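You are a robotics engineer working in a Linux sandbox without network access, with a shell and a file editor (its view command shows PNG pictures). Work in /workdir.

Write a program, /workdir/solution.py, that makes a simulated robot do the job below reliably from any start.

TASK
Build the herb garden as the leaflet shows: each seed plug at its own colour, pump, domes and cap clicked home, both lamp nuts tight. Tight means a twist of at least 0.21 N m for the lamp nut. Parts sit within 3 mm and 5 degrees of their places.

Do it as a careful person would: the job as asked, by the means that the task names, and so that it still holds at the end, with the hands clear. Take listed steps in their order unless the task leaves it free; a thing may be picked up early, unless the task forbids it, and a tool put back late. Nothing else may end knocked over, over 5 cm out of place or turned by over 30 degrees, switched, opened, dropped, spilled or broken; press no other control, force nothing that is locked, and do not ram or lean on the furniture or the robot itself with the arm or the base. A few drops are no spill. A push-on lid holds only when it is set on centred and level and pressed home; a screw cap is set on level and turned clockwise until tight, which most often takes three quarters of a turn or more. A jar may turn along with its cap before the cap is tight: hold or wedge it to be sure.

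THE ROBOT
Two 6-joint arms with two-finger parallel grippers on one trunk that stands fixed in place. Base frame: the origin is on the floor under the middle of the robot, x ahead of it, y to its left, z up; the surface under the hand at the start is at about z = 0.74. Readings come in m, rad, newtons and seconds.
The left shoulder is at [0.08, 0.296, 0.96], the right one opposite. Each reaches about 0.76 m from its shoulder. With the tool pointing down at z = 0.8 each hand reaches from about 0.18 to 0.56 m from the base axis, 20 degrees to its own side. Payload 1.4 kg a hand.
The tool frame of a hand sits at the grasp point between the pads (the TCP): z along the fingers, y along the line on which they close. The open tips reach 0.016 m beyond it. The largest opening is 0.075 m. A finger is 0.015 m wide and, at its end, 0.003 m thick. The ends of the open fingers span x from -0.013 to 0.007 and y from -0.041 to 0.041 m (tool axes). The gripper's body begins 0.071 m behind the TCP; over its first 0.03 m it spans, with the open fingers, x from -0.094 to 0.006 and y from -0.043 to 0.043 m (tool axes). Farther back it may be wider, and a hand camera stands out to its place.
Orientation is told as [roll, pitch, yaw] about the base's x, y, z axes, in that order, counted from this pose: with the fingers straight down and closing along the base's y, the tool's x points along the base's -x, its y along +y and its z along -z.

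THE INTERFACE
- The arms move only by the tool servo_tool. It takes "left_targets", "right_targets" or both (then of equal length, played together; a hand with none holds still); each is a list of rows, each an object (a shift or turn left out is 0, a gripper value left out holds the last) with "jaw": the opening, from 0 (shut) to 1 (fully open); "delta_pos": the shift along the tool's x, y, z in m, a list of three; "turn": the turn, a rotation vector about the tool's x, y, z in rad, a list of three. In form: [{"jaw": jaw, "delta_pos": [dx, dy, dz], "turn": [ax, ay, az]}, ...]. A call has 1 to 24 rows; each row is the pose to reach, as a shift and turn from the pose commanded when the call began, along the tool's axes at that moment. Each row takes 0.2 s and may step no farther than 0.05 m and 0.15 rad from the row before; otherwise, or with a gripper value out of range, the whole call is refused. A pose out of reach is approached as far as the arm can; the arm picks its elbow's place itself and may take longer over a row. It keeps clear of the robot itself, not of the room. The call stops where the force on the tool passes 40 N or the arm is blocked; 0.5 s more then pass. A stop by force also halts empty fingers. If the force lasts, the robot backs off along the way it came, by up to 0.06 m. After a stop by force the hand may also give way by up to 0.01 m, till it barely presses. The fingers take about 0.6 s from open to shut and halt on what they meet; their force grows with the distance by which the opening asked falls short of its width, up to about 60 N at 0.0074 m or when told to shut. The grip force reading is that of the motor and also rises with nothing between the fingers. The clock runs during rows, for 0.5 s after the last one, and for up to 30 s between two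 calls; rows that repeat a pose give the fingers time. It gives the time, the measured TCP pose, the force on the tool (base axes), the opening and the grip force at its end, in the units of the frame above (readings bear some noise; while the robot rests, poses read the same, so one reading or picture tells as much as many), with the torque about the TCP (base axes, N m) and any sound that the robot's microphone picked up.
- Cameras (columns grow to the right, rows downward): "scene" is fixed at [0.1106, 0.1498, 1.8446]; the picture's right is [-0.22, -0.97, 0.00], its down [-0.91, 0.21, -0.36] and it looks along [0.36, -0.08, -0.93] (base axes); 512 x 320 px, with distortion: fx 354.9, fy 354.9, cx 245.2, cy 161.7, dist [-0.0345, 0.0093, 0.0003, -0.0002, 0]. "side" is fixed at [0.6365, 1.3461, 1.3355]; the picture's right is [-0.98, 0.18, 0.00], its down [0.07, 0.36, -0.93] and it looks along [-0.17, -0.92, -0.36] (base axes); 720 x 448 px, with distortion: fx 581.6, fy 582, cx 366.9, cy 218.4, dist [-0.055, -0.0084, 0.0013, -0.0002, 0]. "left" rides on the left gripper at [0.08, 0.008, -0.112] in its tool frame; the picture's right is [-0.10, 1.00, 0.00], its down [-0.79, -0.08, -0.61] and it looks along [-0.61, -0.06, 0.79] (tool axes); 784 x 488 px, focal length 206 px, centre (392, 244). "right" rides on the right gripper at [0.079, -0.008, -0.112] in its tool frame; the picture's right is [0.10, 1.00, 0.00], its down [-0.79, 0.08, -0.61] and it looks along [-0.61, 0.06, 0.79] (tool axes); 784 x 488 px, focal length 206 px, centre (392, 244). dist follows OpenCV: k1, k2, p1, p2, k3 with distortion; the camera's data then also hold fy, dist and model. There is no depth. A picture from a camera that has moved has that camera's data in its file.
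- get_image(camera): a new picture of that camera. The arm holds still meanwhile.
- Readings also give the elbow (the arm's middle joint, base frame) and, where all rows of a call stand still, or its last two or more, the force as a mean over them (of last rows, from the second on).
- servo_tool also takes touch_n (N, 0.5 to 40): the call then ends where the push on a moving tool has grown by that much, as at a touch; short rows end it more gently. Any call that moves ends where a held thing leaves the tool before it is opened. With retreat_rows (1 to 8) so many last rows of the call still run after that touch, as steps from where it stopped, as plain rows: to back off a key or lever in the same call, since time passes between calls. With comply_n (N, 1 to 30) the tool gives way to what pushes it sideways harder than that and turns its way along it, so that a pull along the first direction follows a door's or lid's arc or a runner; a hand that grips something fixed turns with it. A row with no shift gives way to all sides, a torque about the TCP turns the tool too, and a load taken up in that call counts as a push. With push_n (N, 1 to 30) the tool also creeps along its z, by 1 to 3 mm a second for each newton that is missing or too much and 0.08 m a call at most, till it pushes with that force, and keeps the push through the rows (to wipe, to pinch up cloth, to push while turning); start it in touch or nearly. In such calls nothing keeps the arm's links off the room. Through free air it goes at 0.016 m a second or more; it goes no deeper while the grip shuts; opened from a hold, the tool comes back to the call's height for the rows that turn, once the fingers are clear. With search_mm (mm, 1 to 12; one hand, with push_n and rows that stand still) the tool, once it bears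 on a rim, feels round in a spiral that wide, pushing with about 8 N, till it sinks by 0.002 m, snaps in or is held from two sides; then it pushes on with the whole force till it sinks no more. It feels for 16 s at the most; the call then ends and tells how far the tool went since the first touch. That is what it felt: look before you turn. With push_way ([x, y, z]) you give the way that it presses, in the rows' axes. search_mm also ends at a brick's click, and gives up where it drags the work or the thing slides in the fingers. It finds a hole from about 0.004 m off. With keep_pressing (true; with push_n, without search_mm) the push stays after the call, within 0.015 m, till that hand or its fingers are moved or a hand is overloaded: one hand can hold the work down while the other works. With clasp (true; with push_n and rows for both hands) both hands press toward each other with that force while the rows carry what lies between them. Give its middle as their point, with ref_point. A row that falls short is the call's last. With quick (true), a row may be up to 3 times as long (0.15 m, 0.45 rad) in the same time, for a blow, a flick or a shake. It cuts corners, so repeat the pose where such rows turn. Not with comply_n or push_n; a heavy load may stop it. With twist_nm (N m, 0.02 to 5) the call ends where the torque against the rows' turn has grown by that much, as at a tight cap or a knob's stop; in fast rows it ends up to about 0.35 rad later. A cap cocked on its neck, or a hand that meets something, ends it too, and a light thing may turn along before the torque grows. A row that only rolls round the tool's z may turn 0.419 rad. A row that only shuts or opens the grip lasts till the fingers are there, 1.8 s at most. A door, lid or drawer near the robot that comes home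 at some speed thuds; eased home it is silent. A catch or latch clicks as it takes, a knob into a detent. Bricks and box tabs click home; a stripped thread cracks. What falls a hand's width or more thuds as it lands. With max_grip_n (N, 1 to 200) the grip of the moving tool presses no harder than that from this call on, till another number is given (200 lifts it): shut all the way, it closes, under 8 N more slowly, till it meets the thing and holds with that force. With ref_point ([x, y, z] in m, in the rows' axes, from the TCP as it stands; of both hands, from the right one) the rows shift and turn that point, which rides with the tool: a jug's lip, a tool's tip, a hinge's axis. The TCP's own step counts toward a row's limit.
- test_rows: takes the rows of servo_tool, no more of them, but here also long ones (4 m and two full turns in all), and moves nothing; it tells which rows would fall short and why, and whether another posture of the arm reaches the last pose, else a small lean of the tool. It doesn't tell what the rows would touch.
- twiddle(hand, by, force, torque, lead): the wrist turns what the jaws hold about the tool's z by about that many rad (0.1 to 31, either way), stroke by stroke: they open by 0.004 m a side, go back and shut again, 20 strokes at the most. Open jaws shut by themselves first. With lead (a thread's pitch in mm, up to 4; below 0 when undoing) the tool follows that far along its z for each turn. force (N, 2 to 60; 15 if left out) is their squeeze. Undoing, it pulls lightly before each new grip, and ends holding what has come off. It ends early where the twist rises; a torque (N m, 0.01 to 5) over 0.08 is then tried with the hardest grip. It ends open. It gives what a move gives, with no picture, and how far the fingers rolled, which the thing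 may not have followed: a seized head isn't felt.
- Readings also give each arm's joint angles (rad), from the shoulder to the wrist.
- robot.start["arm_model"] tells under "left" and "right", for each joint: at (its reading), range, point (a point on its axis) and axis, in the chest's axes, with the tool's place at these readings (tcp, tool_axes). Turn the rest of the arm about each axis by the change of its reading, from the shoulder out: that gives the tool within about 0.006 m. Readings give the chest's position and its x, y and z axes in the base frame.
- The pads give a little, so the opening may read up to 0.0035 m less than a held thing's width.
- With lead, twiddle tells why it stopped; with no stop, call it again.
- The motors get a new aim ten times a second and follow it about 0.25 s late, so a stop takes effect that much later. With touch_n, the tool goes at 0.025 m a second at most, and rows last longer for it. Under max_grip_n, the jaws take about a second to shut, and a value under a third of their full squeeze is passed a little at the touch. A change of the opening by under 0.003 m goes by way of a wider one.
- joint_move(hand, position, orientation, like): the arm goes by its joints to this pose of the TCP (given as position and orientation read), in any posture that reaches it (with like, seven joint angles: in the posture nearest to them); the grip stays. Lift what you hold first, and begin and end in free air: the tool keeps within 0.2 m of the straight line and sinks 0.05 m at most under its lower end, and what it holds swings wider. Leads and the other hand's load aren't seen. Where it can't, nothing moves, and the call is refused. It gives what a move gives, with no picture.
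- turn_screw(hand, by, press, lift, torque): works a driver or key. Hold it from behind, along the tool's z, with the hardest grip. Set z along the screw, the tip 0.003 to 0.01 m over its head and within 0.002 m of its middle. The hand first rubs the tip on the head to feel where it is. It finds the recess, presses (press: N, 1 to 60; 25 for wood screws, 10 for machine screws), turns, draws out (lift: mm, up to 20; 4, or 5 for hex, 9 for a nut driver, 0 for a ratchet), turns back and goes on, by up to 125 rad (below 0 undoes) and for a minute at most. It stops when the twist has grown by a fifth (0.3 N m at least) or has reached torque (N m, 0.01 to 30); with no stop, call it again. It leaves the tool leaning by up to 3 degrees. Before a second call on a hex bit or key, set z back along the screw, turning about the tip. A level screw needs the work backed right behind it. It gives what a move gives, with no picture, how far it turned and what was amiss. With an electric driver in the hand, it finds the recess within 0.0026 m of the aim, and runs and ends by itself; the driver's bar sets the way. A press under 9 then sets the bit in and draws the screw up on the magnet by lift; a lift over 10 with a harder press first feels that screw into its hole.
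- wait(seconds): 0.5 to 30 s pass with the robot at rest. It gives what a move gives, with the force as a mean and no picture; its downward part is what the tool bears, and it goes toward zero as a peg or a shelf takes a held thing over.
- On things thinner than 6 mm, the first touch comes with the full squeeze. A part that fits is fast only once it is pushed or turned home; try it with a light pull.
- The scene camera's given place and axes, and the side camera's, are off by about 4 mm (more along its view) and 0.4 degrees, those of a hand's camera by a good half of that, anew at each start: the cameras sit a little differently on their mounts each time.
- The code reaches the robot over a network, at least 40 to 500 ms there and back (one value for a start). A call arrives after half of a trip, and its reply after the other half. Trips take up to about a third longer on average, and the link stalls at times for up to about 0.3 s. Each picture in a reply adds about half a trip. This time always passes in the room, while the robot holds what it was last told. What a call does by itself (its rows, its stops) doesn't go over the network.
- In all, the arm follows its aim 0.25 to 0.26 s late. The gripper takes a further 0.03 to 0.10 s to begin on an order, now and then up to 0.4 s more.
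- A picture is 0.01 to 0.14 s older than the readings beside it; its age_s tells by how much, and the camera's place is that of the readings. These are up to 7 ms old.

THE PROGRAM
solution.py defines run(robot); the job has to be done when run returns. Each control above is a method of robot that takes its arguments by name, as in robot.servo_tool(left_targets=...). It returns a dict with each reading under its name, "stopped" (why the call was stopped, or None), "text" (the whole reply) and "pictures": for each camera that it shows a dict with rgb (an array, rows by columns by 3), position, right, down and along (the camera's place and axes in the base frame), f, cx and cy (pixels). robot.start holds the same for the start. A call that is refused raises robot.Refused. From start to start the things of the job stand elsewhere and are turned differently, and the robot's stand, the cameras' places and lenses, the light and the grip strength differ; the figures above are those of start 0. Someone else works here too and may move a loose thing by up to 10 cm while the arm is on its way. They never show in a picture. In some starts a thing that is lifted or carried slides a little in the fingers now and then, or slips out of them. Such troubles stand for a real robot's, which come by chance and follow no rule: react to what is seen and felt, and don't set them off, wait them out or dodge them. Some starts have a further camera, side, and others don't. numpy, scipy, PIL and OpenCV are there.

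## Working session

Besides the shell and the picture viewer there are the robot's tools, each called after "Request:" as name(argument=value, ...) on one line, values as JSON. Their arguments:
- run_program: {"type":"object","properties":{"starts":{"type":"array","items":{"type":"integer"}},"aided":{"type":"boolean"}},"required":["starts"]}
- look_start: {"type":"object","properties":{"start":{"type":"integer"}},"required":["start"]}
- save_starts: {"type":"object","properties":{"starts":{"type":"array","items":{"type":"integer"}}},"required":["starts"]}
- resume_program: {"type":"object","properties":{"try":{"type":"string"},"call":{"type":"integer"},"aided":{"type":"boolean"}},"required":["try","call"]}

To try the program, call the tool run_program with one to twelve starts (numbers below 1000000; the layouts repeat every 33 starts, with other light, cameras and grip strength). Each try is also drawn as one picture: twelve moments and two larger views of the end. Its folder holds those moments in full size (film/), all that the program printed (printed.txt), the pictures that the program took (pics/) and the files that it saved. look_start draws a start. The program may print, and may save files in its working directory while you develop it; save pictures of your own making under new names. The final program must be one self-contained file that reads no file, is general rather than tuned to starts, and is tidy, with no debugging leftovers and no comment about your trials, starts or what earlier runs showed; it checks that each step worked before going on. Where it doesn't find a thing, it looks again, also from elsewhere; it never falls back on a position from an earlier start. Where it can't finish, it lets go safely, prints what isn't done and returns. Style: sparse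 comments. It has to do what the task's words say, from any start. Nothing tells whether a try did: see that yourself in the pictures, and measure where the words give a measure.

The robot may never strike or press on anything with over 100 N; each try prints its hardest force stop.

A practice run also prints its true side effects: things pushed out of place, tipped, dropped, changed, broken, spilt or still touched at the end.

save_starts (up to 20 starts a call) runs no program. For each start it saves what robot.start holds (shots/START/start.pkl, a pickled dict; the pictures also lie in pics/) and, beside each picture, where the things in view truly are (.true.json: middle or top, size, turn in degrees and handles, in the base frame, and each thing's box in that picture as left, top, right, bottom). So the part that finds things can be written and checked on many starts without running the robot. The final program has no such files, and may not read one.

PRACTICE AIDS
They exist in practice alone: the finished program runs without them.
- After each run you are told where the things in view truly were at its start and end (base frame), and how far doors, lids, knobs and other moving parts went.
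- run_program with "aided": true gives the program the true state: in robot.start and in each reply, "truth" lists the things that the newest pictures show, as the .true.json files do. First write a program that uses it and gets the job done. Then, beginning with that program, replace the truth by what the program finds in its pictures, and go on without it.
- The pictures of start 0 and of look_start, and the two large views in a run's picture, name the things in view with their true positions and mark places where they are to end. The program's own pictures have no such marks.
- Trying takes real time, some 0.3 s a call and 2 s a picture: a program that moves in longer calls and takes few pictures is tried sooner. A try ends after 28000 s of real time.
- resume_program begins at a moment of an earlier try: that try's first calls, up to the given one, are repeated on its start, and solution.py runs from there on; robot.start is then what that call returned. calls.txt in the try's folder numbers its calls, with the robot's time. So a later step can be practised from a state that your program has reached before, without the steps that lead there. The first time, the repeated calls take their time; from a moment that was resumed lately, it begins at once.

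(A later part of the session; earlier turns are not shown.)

```bash
cd /workdir && wc -l src/*.py && ls exp runs
```

```text
  157 src/01_base.py
  171 src/02_belief.py
  123 src/03_solids.py
   95 src/04_parts.py
  196 src/05_view.py
   87 src/06_calib.py
  255 src/07_world.py
  136 src/08_arm.py
  133 src/09_motion.py
  134 src/10_grasps.py
  173 src/11_hands.py
  201 src/12_job.py
 1861 total
exp:
a3.py
base0.py
base1.py
cache.py
cols.py
common.py
det.py
dims0.py
dims1.py
dims2.py
e1.py
e2.py
e3.py
fake.py
fitfinger.py
fitk.py
fitk2.py
manh.py
ortho.py
sfm.py

runs:
003_start4
004_start0
005_start0
005_start10
005_start4
006_start0
006_start10
006_start4
008_start10
009_start10
010_start17
011_start17
012_start10
012_start4
013_start0
013_start1
013_start21
013_start3
013_start8
014_start10
014_start4
015_start4
```

```bash
cd /workdir && cat src/01_base.py src/02_belief.py
```

```text
"""Builds the herb garden with two soft arms, guided by their hand cameras."""
import copy
import functools
import itertools
import os
import weakref
from collections import namedtuple

os.environ.setdefault('OPENBLAS_NUM_THREADS', '1')

import cv2
import numpy as np
from numpy.linalg import inv, norm
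from scipy.spatial import ConvexHull

cv2.setNumThreads(1)


# ---------------------------------------------------------------- geometry

MM = 0.001
DEG = np.pi / 180
TABLE = 0.74
EX, EY, EZ = np.eye(3)
DOWN = np.diag([-1.0, 1.0, -1.0])


def unit(v):
    return v / (norm(v, axis=-1, keepdims=True) + 1e-12)


def cross(a, b):
    return a[..., (1, 2, 0)] * b[..., (2, 0, 1)] - a[..., (2, 0, 1)] * b[..., (1, 2, 0)]


def wrap(angle, period=2 * np.pi):
    return (angle + period / 2) % period - period / 2


def rot(vector):
    return cv2.Rodrigues(np.array(vector, float))[0]


def rotvec(R):
    v = np.array([R[2, 1] - R[1, 2], R[0, 2] - R[2, 0], R[1, 0] - R[0, 1]]) / 2
    c = (R[0, 0] + R[1, 1] + R[2, 2] - 1) / 2
    return unit(v) * np.arctan2(norm(v), c) if c > -0.9 else cv2.Rodrigues(R)[0].ravel()


def rx(angle):
    return rot((angle, 0, 0))


def ry(angle):
    return rot((0, angle, 0))


def rz(angle):
    return rot((0, 0, angle))


def pose(position=(0, 0, 0), R=None):
    T = np.eye(4)
    T[:3, 3] = position
    if R is not None:
        T[:3, :3] = R
    return T


def small(twist):
    return pose(twist[:3], rot(twist[3:]))


def difference(A, B):
    """The shift and turn from pose A to pose B, in A's axes."""
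    D = inv(A) @ B
    return np.r_[D[:3, 3], rotvec(D[:3, :3])]


def carry(T, points):
    return points @ T[:3, :3].T + T[:3, 3]


def raised(T, height):
    return pose(EZ * height) @ T


def yaw_of(T):
    return np.arctan2(T[1, 0] - T[0, 1], T[0, 0] + T[1, 1])


def tilt_of(T):
    return np.arccos(np.clip(T[2, 2], -1, 1))


def adjoint(T):
    A = np.zeros((6, 6))
    A[:3, :3] = A[3:, 3:] = T[:3, :3]
    A[:3, 3:] = cross(T[:3, 3], T[:3, :3].T).T
    return A


# ---------------------------------------------------------------- kinematics

SIDES = {'left': 1, 'right': -1}
UPPER_ARM, FOREARM, WRIST = 0.264, np.array([0.245, 0, 0.06]), 0.074
TCP = np.array([0.044, 0, 0.1663])
JOINT_LOW = np.array([-2.4, -1.45, 0.34, -1.51, -1.51, -2.03])
JOINT_HIGH = np.array([2.4, 2.0, 2.95, 1.51, 1.51, 2.03])


def shoulder(side):
    return pose((0.06, 0.3 * SIDES[side], 0.96))


def linkage(q):
    """Tool pose, joint points and joint axes, all from the shoulder."""
    A = rz(q[0])
    P = A @ ry(q[1] + q[2] + q[3] - np.pi)
    R = P @ rx(q[4]) @ rz(q[5]) @ DOWN
    points = np.cumsum([np.zeros(3), 0.02 * A[:, 0], A @ ry(q[1])[:, 2] * UPPER_ARM,
                        A @ ry(q[1] + q[2] - np.pi / 2) @ FOREARM, -WRIST * P[:, 2], np.zeros(3)], axis=0)
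    axes = np.array([EZ, A[:, 1], A[:, 1], A[:, 1], P[:, 0], -R[:, 2]])
    return pose(points[5] + R @ TCP, R), points, axes


def forward(q):
    return linkage(q)[0]


def levers(q, point=(0, 0, 0)):
    """How each joint shifts and turns a point that rides with the tool."""
    T, points, axes = linkage(q)
    return np.c_[cross(axes, carry(T, np.array(point)) - points), axes].T


def inverse(T):
    """Joint angles for a tool pose from the shoulder, or None if it is too far."""
    w = T[:3, 3] - T[:3, :3] @ TCP
    azimuth = np.arctan2(w[1], w[0])
    M = rz(-azimuth) @ T[:3, :3] @ DOWN
    pitch = np.arctan2(M[0, 2], M[2, 2])
    x = np.hypot(w[0], w[1]) - 0.02 + WRIST * np.sin(pitch)
    z = w[2] + WRIST * np.cos(pitch)
    fore = np.hypot(FOREARM[0], FOREARM[2])
    c = (x * x + z * z - UPPER_ARM ** 2 - fore ** 2) / (2 * UPPER_ARM * fore)
    if abs(c) > 1:
        return None
    bend = np.arccos(c)
    lift = np.arctan2(x, z) - np.arctan2(fore * np.sin(bend), UPPER_ARM + fore * c)
    elbow = bend + np.arctan2(FOREARM[2], FOREARM[0])
    return np.array([azimuth, lift, elbow, pitch + np.pi - lift - elbow,
                     -np.arcsin(M[1, 2]), np.arctan2(M[1, 0], M[1, 1])])


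def joint_margin(q):
    return -1.0 if q is None else min((q - JOINT_LOW).min(), (JOINT_HIGH - q).min())
# ---------------------------------------------------------------- estimation

class Belief:
    """One Gaussian over the arms' errors, the camera mounts and the poses of all things."""

    SLOTS = 80

    def __init__(self):
        self.size = 6 * self.SLOTS
        self.P = np.zeros((self.size, self.size))
        self.blocks = weakref.WeakValueDictionary()

    def enrol(self, block):
        slot = next(k for k in range(self.SLOTS) if k not in self.blocks)
        self.blocks[slot] = block
        return slice(6 * slot, 6 * slot + 6)

    def shift(self, step):
        for block in self.blocks.values():
            block.nudge(step[block.at])

    def spread(self, J):
        used = J.any(axis=0)
        return J[:, used] @ self.P[np.ix_(used, used)] @ J[:, used].T

    def gain(self, J, information):
        PJ = self.P @ J.T
        return PJ @ inv(np.eye(len(J)) + information @ J @ PJ), PJ

    def update(self, J, information, pull):
        """Takes in a measurement of J @ state, given in information form."""
        K, PJ = self.gain(J, information)
        change = K @ information @ PJ.T
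        self.P -= (change + change.T) / 2
        self.shift(K @ pull)

    def derive(self, block, F, sigma):
        """Makes a block's error F @ state plus fresh noise."""
        rows = F @ self.P
        own = rows @ F.T + np.diag(np.square(sigma) * np.ones(6))
        self.P[block.at] = rows
        self.P[:, block.at] = rows.T
        self.P[block.at, block.at] = own


class Block:
    """Six uncertain numbers."""

    def __init__(self, belief, sigma, value=(0,) * 6):
        self.belief = belief
        self.at = belief.enrol(self)
        self.value = np.array(value, float)
        self.forget(sigma)

    def forget(self, sigma):
        P = self.belief.P
        P[self.at] = P[:, self.at] = 0
        P[self.at, self.at] = np.diag(np.square(sigma) * np.ones(6))

    def nudge(self, step):
        self.value += step


class Frame(Block):
    """An uncertain pose on a parent frame, or in the room."""

    def __init__(self, belief, T, sigma, parent=None):
        super().__init__(belief, sigma)
        self.local, self.parent = T, parent

    def nudge(self, step):
        self.local = self.local @ small(step)

    @property
    def T(self):
        return self.parent.T @ self.local if self.parent else self.local

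    def jacobian(self, parent=None):
        """How the state moves this frame, as a twist in the room's axes."""
        parent = parent or self.parent
        J = parent.jacobian() if parent else np.zeros((6, self.belief.size))
        J[:, self.at] += adjoint(parent.T @ self.local if parent else self.local)
        return J

    def attach(self, parent):
        T = self.T
        F = adjoint(inv(T)) @ (self.jacobian() - (parent.jacobian() if parent else 0))
        self.belief.derive(self, F, 0)
        self.parent, self.local = parent, inv(parent.T) @ T if parent else T

    def loosen(self, sigma, axes=None):
        """Adds doubt, in the frame's own axes or those of another pose."""
        A = np.eye(6) if axes is None else adjoint(inv(self.T) @ axes)
        self.belief.P[self.at, self.at] += A * np.square(sigma) @ A.T

    def pin(self, T, sigma, axes, anchor=None):
        """Takes in that the frame lies at a pose which is fixed to the room or to an anchor, unless that is absurd."""
        J = adjoint(inv(axes)) @ (self.jacobian() - (anchor.jacobian() if anchor else 0))
        information, miss = np.diag(sigma ** -2), difference(axes, T @ inv(self.T) @ axes)
        likely = miss @ np.linalg.solve(self.belief.spread(J) + np.diag(sigma ** 2), miss) < 30
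        if likely:
            self.belief.update(J, information, information @ miss)
        dbg2('pin', likely, miss / doubt(1, 1))
        return likely


FREE = 1e6


def doubt(shift, turn):
    """Standard deviations of a pose from millimetres and degrees."""
    return np.r_[np.ones(3) * shift * MM, np.ones(3) * turn * DEG]


class ArmModel:
    """How an arm's true pose differs from what its motors read."""

    MIDDLE = np.array([0, 0.4, 1.4, 1.0, 0, 0])
    PLAY = np.array([0.06, 0.06, 0.06, 0.12, 0.12, 0.12]) * DEG
    MASSES = np.triu(np.tile([0, 1.47, 0.98, 0.47, 0.4, 0.55], (6, 1)))

    def __init__(self, belief, side):
        self.belief = belief
        self.base = Frame(belief, shoulder(side) @ pose((0.004, 0, -0.006), ry(-0.012)), doubt(7, 0.35))
        self.offset = Block(belief, np.array([0.5, 1.2, 1.2, 3.5, 2.5, 3.5]) * DEG)
        self.gain = Block(belief, [0.003, 0.006, 0.004, 0.006, 0.006, 0.003], [0, 0, 0, -0.004, -0.005, 0])
        self.sag = Block(belief, [0, 0.001, 0.002, 0.004, 0.004, 0], [0, 0.0005, 0, 0.004, 0, 0])
        self.backlash = Block(belief, 0.0007, np.array([3.0, 1.0, 0.2, 0.8, 2.2, 1.4]) / 1000)

    def weight(self, q):
        T, points, axes = linkage(q)
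        centres = np.array([points[0], points[1:3].mean(0), points[2:4].mean(0), points[4] + 0.05 * axes[4],
                            points[4], points[4] + 0.08 * T[:3, 2]])
        moments = self.MASSES @ centres - self.MASSES.sum(1)[:, None] * points
        return (axes * cross(moments, -9.81 * EZ)).sum(1)

    def error(self, q):
        return self.offset.value + self.gain.value * (q - self.MIDDLE) + self.sag.value * self.weight(q)


class Posture(Block):
    """An arm at one set of readings, with the play that its joints have there."""

    def __init__(self, model, q, drive, before=None):
        super().__init__(model.belief, model.PLAY)
        self.model, self.q = model, q
        self.factors = ((model.offset, 1), (model.gain, q - model.MIDDLE), (model.sag, model.weight(q)),
                        (model.backlash, -drive))
        if before:
            kept = 0.8 * np.exp(-norm(q - before.q))
            F = np.zeros((6, self.belief.size))
            F[:, before.at] = kept * np.eye(6)
            self.belief.derive(self, F, model.PLAY * np.sqrt(1 - kept ** 2))
            self.value = kept * before.value

    @property
    def angles(self):
        return self.q + self.value + sum(block.value * factor for block, factor in self.factors)

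    @property
    def T(self):
        return self.model.base.T @ forward(self.angles)

    def jacobian(self):
        _, points, axes = linkage(self.angles)
        columns = adjoint(self.model.base.T) @ np.c_[cross(points, axes), axes].T
        J = self.model.base.jacobian()
        J[:, self.at] = columns
        for block, factor in self.factors:
            J[:, block.at] = columns * factor
        return J
```

```bash
cd /workdir && cat src/03_solids.py src/04_parts.py src/05_view.py
```

```text
# ---------------------------------------------------------------- shapes

def line(a, b):
    """Edge samples, each a point and the stretch of edge that it stands for."""
    n = int(np.clip(norm(b - a) / (1.5 * MM), 1, 60))
    return np.c_[a + np.outer((np.arange(n) + 0.5) / n, b - a), np.tile((b - a) / n, (n, 1))]


class Polytope:
    """The convex hull of some corners."""

    def __init__(self, corners, pairs=None):
        self.corners = np.array(corners, float) * MM
        self.planes = np.unique(ConvexHull(self.corners).equations.round(7), axis=0)
        if pairs is None:
            on = np.abs(self.corners @ self.planes[:, :3].T + self.planes[:, 3]) < 1e-6
            pairs = np.argwhere(np.triu(on.astype(int) @ on.T, 1) >= 2)
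        self.samples = np.vstack([np.zeros((0, 6))] + [line(self.corners[i], self.corners[j]) for i, j in pairs])

    def edges(self, eye):
        return self.samples

    def span(self, eye, rays):
        """Where rays enter and leave, and how far the faces there look up."""
        slope = self.planes[:, :3] @ rays.T + 1e-15
        t = -(self.planes[:, :3] @ eye + self.planes[:, 3])[:, None] / slope
        enter, leave = np.where(slope < 0, t, -9), np.where(slope > 0, t, 9)
        return enter.max(0), leave.min(0), self.planes[enter.argmax(0), 2], self.planes[leave.argmin(0), 2]

    def distance(self, points, topless=False):
        planes = self.planes[self.planes[:, 2] < 0.99] if topless else self.planes
        return (planes[:, :3] @ points.T + planes[:, 3:]).max(0)


class Round:
    """An upright cylinder or cone."""

    def __init__(self, low, high, width, top_width=None, x=0):
        self.z = np.array([low, high]) * MM
        self.r = np.array([width, top_width or width]) * MM / 2
        self.centre = EX * x * MM
        self.flare = (self.r[1] - self.r[0]) / (self.z[1] - self.z[0])
        n = int(np.clip(self.r.max() * 4000, 16, 80))
        turn = np.arange(n) * 2 * np.pi / n
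        out = np.c_[np.cos(turn), np.sin(turn), 0 * turn]
        self.samples = np.vstack([np.c_[self.centre + r * out + z * EZ, cross(EZ, out) * r * turn[1]]
                                  for r, z in zip(self.r, self.z)])
        self.corners = self.samples[:, :3]

    def edges(self, eye):
        x, y, z = eye - self.centre
        c = (self.r[0] + self.flare * (z - self.z[0])) / (np.hypot(x, y) + 1e-9)
        limbs = []
        for turn in np.arctan2(y, x) + np.arccos(c) * np.array([-1, 1]) if abs(c) < 1 else ():
            limbs.append(line(*(self.centre + np.c_[self.r * np.cos(turn), self.r * np.sin(turn), self.z])))
        return np.vstack([self.samples] + limbs)

    def span(self, eye, rays):
        x, y, z = eye - self.centre
        dx, dy, dz = rays.T + 1e-15
        radius, growth = self.r[0] + self.flare * (z - self.z[0]), self.flare * dz
        a, b = dx * dx + dy * dy - growth ** 2, x * dx + y * dy - radius * growth
        root = np.sqrt(np.maximum(b * b - a * (x * x + y * y - radius ** 2), 0))
        enter = np.where((a < 0) & (growth < 0), -9, (-b - root) / a)
        leave = np.where((a < 0) & (growth > 0), 9, (-b + root) / a)
        ends = (self.z[:, None] - z) / dz
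        first, last, side = ends.min(0), ends.max(0), -self.flare / np.hypot(1, self.flare)
        return (np.maximum(enter, first), np.minimum(leave, last),
                np.where(first > enter, -np.sign(dz), side), np.where(last < leave, np.sign(dz), side))

    def distance(self, points, topless=False):
        x, y, z = (points - self.centre).T
        side = (np.hypot(x, y) - self.r[0] - self.flare * (z - self.z[0])) / np.hypot(1, self.flare)
        return np.maximum(side, self.z[0] - z if topless else np.maximum(self.z[0] - z, z - self.z[1]))


def box(length, width, low, high, x=0, y=0):
    return Polytope(list(itertools.product((x - length / 2, x + length / 2),
                                           (y - width / 2, y + width / 2), (low, high))))


Solid = namedtuple('Solid', 'colour body pockets', defaults=[()])


class Shape:
    """Coloured convex solids with pockets cut into them."""

    def __init__(self, *solids):
        self.solids = solids
        self.pieces = list(dict.fromkeys(p for s in solids for p in (s.body, *s.pockets)))
        self.corners = np.vstack([s.body.corners for s in solids])
        self.low, self.high = self.corners.min(0), self.corners.max(0)
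        self.centre = (self.low + self.high) / 2
        self.radius = norm(self.corners - self.centre, axis=1).max()
        self.levers = norm((self.high - self.centre) * (1 - np.eye(3)), axis=1)

    def points(self):
        """Points about 6 mm apart on its edges."""
        points = np.vstack([self.corners] + [s.body.edges(EX)[:, :3] for s in self.solids])
        return points[np.unique((points / (6 * MM)).round(), axis=0, return_index=True)[1]]

    def edges(self, eye):
        return np.vstack([piece.edges(eye) for piece in self.pieces])

    def cast(self, eye, rays):
        """Depth and shaded colour of what each ray meets."""
        depth, colour = np.full(len(rays), 9.0), np.zeros((len(rays), 3))
        spans = {piece: piece.span(eye, rays) for piece in self.pieces}
        for solid in self.solids:
            t, end, up, _ = spans[solid.body]
            for pocket in solid.pockets:
                enter, leave, _, floor = spans[pocket]
                within = (enter < t + 1e-6) & (t < leave)
                t, up = np.where(within, leave, t), np.where(within, -floor, up)
            hit = (t > 0) & (t < end - 1e-6) & (t < depth)
            depth[hit] = t[hit]
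            colour[hit] = np.outer(0.8 + 0.2 * up[hit], solid.colour)
        return depth, colour

    def distance(self, points):
        return np.min([np.max([s.body.distance(points)] + [-p.distance(points, True) for p in s.pockets], axis=0)
                       for s in self.solids], axis=0)
# ---------------------------------------------------------------- the kit and the hands (mm)

WOOD, WHITE, DARK, TEAL = (130, 99, 66), (180, 179, 173), (55, 55, 54), (62, 142, 138)
GLASS, SOIL, MIRROR = (132, 146, 144), (58, 48, 42), (np.nan,) * 3
HERBS = {'basil': ((62, 124, 66), -118), 'thyme': ((102, 72, 138), -58),
         'dill': ((185, 152, 42), 58), 'chive': ((160, 54, 50), 118)}
POST_X = 166
STORED = np.array([(-42, 0, 8), (42, 0, 8)]) * MM
# A finger in sections: z, x of its back edge, and y of its inner and outer face.
FINGER = np.array([(16, -3.7, 0, 2.6), (-10, -26.6, 0.8, 7.0), (-50, -62, 2.7, 23.2), (-63, -92, 3, 28)])
OPEN = 0.075


@functools.lru_cache(maxsize=200)
def hand(width):
    """The gripper at an opening, in the tool's axes; of its edges only the outline is kept."""
    solids = [Solid(DARK, Polytope(list(itertools.product((-94, 7), (-43, 43), (-87, -56))), [])),
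              Solid(DARK, Round(-215, -86, 57, x=-44))]
    for s, k in itertools.product((-1, 1), range(3)):
        corners = [(x, s * (y + width / MM / 2), z) for z, back, inner, outer in FINGER[k:k + 2]
                   for x in (back, 6.6) for y in (inner, outer)]
        solids.append(Solid(DARK, Polytope(corners, [(0, 4), (3, 7)] if k < 2 else [])))
    return Shape(*solids)


@functools.lru_cache(maxsize=200)
def hand_balls(width):
    """Centres and radii of balls that cover the fingers, the gripper's body and its camera."""
    balls = [(80, 0, -116, 26)] + [(x, 0, -119, 14) for x in (10, 30, 50)]
    balls += [(-44, 0, z, 40) for z in (-120, -155, -190)]
    balls += [(x, y, z, 6) for x in np.linspace(-91, 4, 7) for y in np.linspace(-40, 40, 6) for z in (-60, -84)]
    for z in (16, 11, 5, -2, -10, -19, -29, -40, -52):
        back, inner, outer = (np.interp(z, FINGER[::-1, 0], FINGER[::-1, k]) for k in (1, 2, 3))
        balls += [(x, s * (y + width / MM / 2), z, 0) for x in np.linspace(back, 6.6, 3 if z > 0 else 5)
                  for y in (inner, outer) for s in (-1, 1)]
    return np.array(balls) * MM


def kit():
    bore, filler, ends = Round(28, 49, 26.8), Round(0, 22.8, 20.4), (-POST_X, POST_X)
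    shapes = {
        'tank': Shape(Solid(WHITE, box(368, 119.8, 0, 69.4), [box(294, 107.6, 7, 69.4)]
                            + [box(17, 17, 40, 69.4, x) for x in ends]),
                      Solid(TEAL, box(46, 38, 7, 13), [box(41.6, 33.6, 7, 13), box(13, 38, 7, 13)]),
                      Solid(TEAL, box(100, 0.2, 20.8, 51, y=-60))),
        'deck': Shape(Solid(DARK, box(291.6, 106, 0, 4.5), [Round(0, 4.5, 31, x=x) for _, x in HERBS.values()]
                            + [filler]),
                      Solid(DARK, Round(4.5, 22.8, 26.6), [filler]),
                      *[Solid(colour, box(48.4, 21.6, 4.5, 4.8, x, -37.4)) for colour, x in HERBS.values()]),
        'basket': Shape(Solid(WHITE, Round(0, 35.8, 24.4, 30), [bore]), Solid(WHITE, Round(35.8, 37.8, 42.4), [bore]),
                        Solid(WHITE, Round(37.8, 49, 32), [bore])),
        'dome': Shape(Solid(GLASS, Round(0, 28.6, 39.8)), Solid(GLASS, Round(28.6, 33.6, 39.8, 33.8))),
        'cap': Shape(Solid(TEAL, Round(0, 18.2, 35.6))),
        'nut': Shape(Solid(DARK, Round(0, 13, 30.4))),
        'pump': Shape(Solid(DARK, box(39.7, 31.7, 0, 27.6)), Solid(DARK, Round(27.6, 35.5, 7.2))),
        'bar': Shape(Solid(WHITE, box(368, 48, 0, 15.7), [Round(0, 15.7, 10, x=x) for x in ends]),
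                     Solid(TEAL, box(279.4, 15.6, 15.7, 15.9))),
        'post': Shape(Solid(MIRROR, box(15.8, 15.8, 0, 149.7)), Solid(MIRROR, Round(149.7, 174.5, 7.4))),
        'rack': Shape(Solid(WOOD, box(251, 52, 6, 19.5), [Round(6, 19.5, 23.4, x=x) for x in (-90, -30, 30, 90)]),
                      Solid(WOOD, box(320, 52, 0, 6))),
        'holder': Shape(Solid(WOOD, box(150, 50, 0, 8)),
                        *[Solid(WOOD, box(30, 30, 8, 29, x), [box(18.4, 18.4, 8, 29, x)]) for x in (-42, 42)]),
        'leaflet': Shape(Solid(WHITE, Polytope([(x + d, y, z) for x, z in ((0, 0), (150, 260))
                                                for d in (0, 3) for y in (-210, 210)]))),
    }
    shapes['stand'] = Shape(*shapes['holder'].solids, *[Solid(MIRROR, body) for x in (-42, 42) for body in (
        box(15.8, 15.8, 8, 157.7, x), Round(157.7, 182.5, 7.4, x=x))])
    for herb, (colour, _) in HERBS.items():
        shapes[herb] = Shape(Solid(SOIL, Round(0, 41.3, 18.7, 24)), Solid(colour, Round(41.3, 59, 24)))
    return shapes


SHAPES = kit()
COUNTS = {'basket': 4, 'dome': 4, 'post': 2, 'nut': 2}
# The turn about its own z after which a part looks the same; round parts are not listed.
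SYMMETRY = {'tank': 360, 'deck': 360, 'leaflet': 360, 'bar': 180, 'pump': 180, 'rack': 180, 'holder': 180,
            'stand': 180, 'post': 90}
# The turns from upright in which a part comes to rest once it has tipped over.
TIPPED = {**{herb: [ry(86.4 * DEG)] for herb in HERBS}}


def resting(kind, R):
    """A part's pose on the plane z = 0, turned by R, with its middle over the origin."""
    shape = SHAPES[kind]
    return pose((*-(R @ shape.centre)[:2], -(shape.corners @ R[2]).min()), R)


def levelled(kind, T):
    """The nearest pose in which a part lies still on a level floor."""
    ups = [R[2] for R in [np.eye(3)] + TIPPED.get(kind, [])]
    if kind not in SYMMETRY:
        ups = [np.r_[unit(T[2, :2]) * norm(up[:2]), up[2]] for up in ups]
    up = max(ups, key=lambda up: up @ T[2, :3])
    middle = pose(carry(T, SHAPES[kind].centre))
    return middle @ pose(R=rot(cross(T[:3, :3] @ up, EZ))) @ inv(middle) @ T
# ---------------------------------------------------------------- pictures

Posed = namedtuple('Posed', 'T shape')
Match = namedtuple('Match', 'T support amount surprise information pull', defaults=[0] * 5)
SEEN = 0.45
VIVID = np.float32(2 * np.eye(3) - 1 / 3)


def cast(scene, eye, rays):
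    """Depth, colour and index of what each ray meets; the colour of the room is unknown."""
    depth, colour, owner = np.full(len(rays), 8.0), np.full((len(rays), 3), np.nan), np.full(len(rays), -1)
    centres = np.reshape([carry(T, shape.centre) for T, shape in scene], (-1, 3)) - eye
    gap = (centres ** 2).sum(1) - [shape.radius ** 2 for _, shape in scene]
    towards = centres @ rays.T > np.where(gap > 0, np.sqrt(np.abs(gap)), -9)[:, None]
    for k in np.flatnonzero(towards.any(1)):
        (T, shape), near = scene[k], np.flatnonzero(towards[k])
        origin, local = (eye - T[:3, 3]) @ T[:3, :3], rays[near] @ T[:3, :3] + 1e-12
        low, high = (shape.low - origin) / local, (shape.high - origin) / local
        boxed = np.minimum(low, high).max(1) < np.minimum(np.maximum(low, high).min(1), depth[near])
        if boxed.any():
            t, c = shape.cast(origin, local[boxed])
            closer = t < depth[near[boxed]]
            hit = near[boxed][closer]
            depth[hit], colour[hit], owner[hit] = t[closer], c[closer], k
    return depth, colour, owner


class View:
    """A hand camera's picture, tied to the posture in which it was taken."""

    def __init__(self, arm, picture):
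        self.arm, self.posture, self.width = arm, arm.posture, arm.width
        self.rgb = np.ascontiguousarray(picture['rgb'], np.uint8)
        self.focal = picture['f']
        self.middle = np.array([picture['cx'], picture['cy']]) - 0.5
        self.lens = np.array([[self.focal, 0, self.middle[0]], [0, self.focal, self.middle[1]], [0, 0, 1]])

    @property
    def T(self):
        return self.posture.T @ self.arm.camera.local

    def jacobian(self):
        return self.arm.camera.jacobian(self.posture)

    def robot(self):
        return [Posed(self.posture.T, hand(self.width))]

    def hidden(self):
        mask, to_camera = np.zeros(self.rgb.shape[:2], np.uint8), inv(self.T)
        for T, shape in self.robot():
            for solid in shape.solids:
                corners = carry(to_camera @ T, solid.body.corners)
                if corners[:, 2].max() > 0.05:
                    corners[:, 2] = np.maximum(corners[:, 2], 0.01)
                    cv2.fillConvexPoly(mask, cv2.convexHull(self.pixels(corners).astype(np.int32)), 1)
        return cv2.dilate(mask, np.ones((11, 11), np.uint8)) > 0

    def pixels(self, points):
        """Projects points given in the camera's axes."""
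        return points[..., :2] / np.maximum(points[..., 2:], 1e-4) * self.focal + self.middle

    def rays(self, pixels):
        flat = (pixels - self.middle) / self.focal
        return unit(np.concatenate([flat, np.ones_like(flat[..., :1])], axis=-1))

    def contains(self, pixels):
        return (np.abs(pixels - self.middle) < self.middle - 4).all(-1)

    def shows(self, T, shape):
        return self.contains(self.pixels(carry(inv(self.T) @ T, np.vstack([shape.centre, shape.corners])))).any()

    def colours(self, pixels):
        return cv2.remap(self.rgb, pixels.astype(np.float32), None, cv2.INTER_LINEAR,
                         borderMode=cv2.BORDER_REPLICATE) * self.arm.balance


class Outline:
    """The edges that a view should show of one shape, with the step in colour across each."""

    def __init__(self, view, T, shape, others):
        self.view, camera = view, view.T
        self.to_camera = inv(camera)
        self.samples = shape.edges(carry(inv(T), camera[:3, 3]))
        points, pixels, normals, length = self.project(T)
        run = np.cumsum(length * view.contains(pixels))
        kept = np.diff(run // max(2.5, run[-1] / 700), prepend=0) > 0
        probes = pixels[kept] + normals[kept] * np.reshape([-1.6, -0.1, 0.1, 1.6], (4, 1, 1))
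        depth, colour, owner = cast([Posed(T, shape)] + others, camera[:3, 3],
                                    view.rays(probes.reshape(-1, 2)) @ camera[:3, :3].T)
        depth, colour, owner = depth.reshape(4, -1), colour.reshape(4, -1, 3) @ VIVID, owner.reshape(4, -1)
        behind = depth / norm(points[kept], axis=1) - 1
        step = colour[2] - colour[1]
        crowded = np.maximum(norm(colour[0] - colour[1], axis=1), norm(colour[3] - colour[2], axis=1))
        seen = ((behind[1:3].max(0) > -0.003) & ((owner == 0) | (behind > -0.02)).all(0) & (owner[1:3] == 0).any(0)
                & ~(crowded > 15 + 0.6 * norm(step, axis=1)))
        self.index = np.flatnonzero(kept)[seen]
        self.samples, self.step = self.samples[self.index], step[seen]
        self.contrast = norm(self.step, axis=1)
        self.weight = np.clip(np.nan_to_num(self.contrast, nan=60) / 80, 0.1, 1)

    def project(self, T):
        C = self.to_camera @ T
        points = carry(C, self.samples[:, :3])
        pixels = self.view.pixels(points)
        along = self.view.pixels(points + self.samples[:, 3:] @ C[:3, :3].T) - pixels
        return points, pixels, unit(along)[:, ::-1] * (1, -1), norm(along, axis=1)

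    def sensitivity(self, T):
        """Pixels by which each sample moves across its edge for a small change of the pose."""
        points, _, normals, _ = self.project(T)
        slope = np.c_[normals, -(normals * points[:, :2]).sum(1) / points[:, 2]] * self.view.focal / points[:, 2:]
        slope = slope @ (self.to_camera @ T)[:3, :3]
        return np.c_[slope, cross(self.samples[:, :3], slope)]

    def peaks(self, T, reach):
        """Strength (0 to 1) and exact place of the picture's edges along each sample's normal."""
        _, pixels, normals, _ = self.project(T)
        offsets = np.arange(-reach - 2, reach + 3)
        track = pixels[:, None] + offsets[:, None] * normals[:, None]
        strip = sum(self.view.colours(track + side * normals[:, None, ::-1] * (1, -1)) for side in (-1, 0, 1))
        slope = (strip[:, 2:] - strip[:, :-2]) @ VIVID / 6
        size, signed = norm(slope, axis=2), (slope @ unit(np.nan_to_num(self.step))[:, :, None])[..., 0]
        response = np.where((self.contrast > 50)[:, None], np.maximum(1.5 * signed - 0.5 * size, 0), size)
        before, here, after = response[:, :-2], response[:, 1:-1], response[:, 2:]
        floor = 3.2 + 0.04 * np.nan_to_num(self.contrast, nan=20)[:, None]
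        strength = ((here > before) & (here >= after)) * here ** 3 / (here ** 3 + floor ** 3)
        return strength, offsets[2:-2] + np.clip((after - before) / (np.abs(4 * here - 2 * before - 2 * after) + 1e-6), -1, 1)


DRAWS = np.random.default_rng(1).normal(size=(1200, 6))


def search(J, strength, weight):
    """The whitened change of pose that lays most samples onto edges."""
    spread, reach = np.median(norm(J, axis=1)), strength.shape[1] // 2
    offsets, draws = np.arange(2 * reach + 1), DRAWS[:1200 if spread > 3 else 300]
    cloud = 1.3 * draws
    for scale in (0.25, 0.1, 0.04):
        blur = max(0.8, scale * spread)
        table = np.minimum(strength @ np.exp(-((offsets - offsets[:, None]) / blur) ** 2 / 2), 1)
        cells = np.clip(cloud @ J.T + reach + 0.5, 0, 2 * reach).astype(int) + np.arange(len(J)) * len(offsets)
        score = table.take(cells) @ weight / weight.sum() - 0.006 * (cloud ** 2).sum(1)
        best = cloud[np.argsort(-score)[:10]]
        cloud = np.tile(best, (30, 1)) + scale * DRAWS[-300:]
    return best[0]


def fit(views, T, shape, covariance, others):
    """Lays a shape onto the edges in the views, starting from an uncertain pose."""
    values, axes = np.linalg.eigh(covariance)
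    L, z, drawn = axes * np.sqrt(np.maximum(values, 0)), np.zeros(6), None
    for stage in range(3):
        now = T @ small(L @ z)
        if drawn is None or np.abs(J @ (z - drawn)).mean() > 1:
            outlines = [Outline(view, now, shape, [p for p in view.robot() if p.shape is not shape] + others)
                        for view in views]
            outlines, drawn = [o for o in outlines if len(o.samples)], z
            if sum(o.weight.sum() for o in outlines) < 4:
                return Match(T)
        full = np.vstack([o.sensitivity(now) for o in outlines])
        J, weight = full @ L, np.concatenate([o.weight for o in outlines])
        reach = int(np.clip(3 * norm(J, axis=1).max() + 1, 3, 45)) if stage == 0 else 3
        strength, place = map(np.vstack, zip(*[o.peaks(now, reach) for o in outlines]))
        if stage == 0:
            z = search(J, strength, weight) if reach > 4 else z
            continue
        start = z
        for sigma in (1.3, 1.0, 0.8) if stage == 1 else (0.8, 0.7, 0.7):
            miss = place - (J @ (z - start))[:, None]
            share = strength * np.exp(-(miss / sigma) ** 2 / 2)
            share *= (weight / (0.2 + share.sum(1)) / 0.5 ** 2)[:, None]
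            firmness, force = share.sum(1), (share * place).sum(1)
            z = start + np.linalg.solve(J.T * firmness @ J + np.eye(6), J.T @ force - start)
    support = (strength * np.exp(-(miss / 1.2) ** 2 / 2)).max(1) @ weight / weight.sum()
    # Bright faces seem to swell or shrink; that is solved for and dropped.
    full = np.c_[full, np.concatenate([np.tanh(np.nan_to_num(o.step).sum(1) / 100) for o in outlines])]
    H, b = full.T * firmness @ full, full.T @ force
    swell = H[:6, 6] / (H[6, 6] + 1 / 0.15 ** 2)
    information, pull = H[:6, :6] - np.outer(swell, H[6, :6]), b[:6] - swell * b[6]
    return Match(T @ small(L @ z), support, weight.sum(), z @ z, information, pull - information @ L @ (z - start))


def observe(view, T, jacobian, shape, others):
    """Measures one shape in one view and, if it is there, corrects the belief."""
    belief = view.posture.belief
    J = adjoint(inv(T)) @ (jacobian - view.jacobian())
    jitter = 0.1 * MM + 0.15 * norm(T[:3, 3] - view.T[:3, 3]) / view.focal
    noise = np.diag((jitter / np.r_[1, 1, 1, shape.levers]) ** 2)
    match = fit([view], T, shape, 2 * belief.spread(J) + noise, others)
    if match.surprise > 25:
        return match._replace(support=0)
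    if match.support > SEEN:
        damping = inv(np.eye(6) + match.information @ noise)
        belief.update(J, damping @ match.information, damping @ match.pull)
    return match
```

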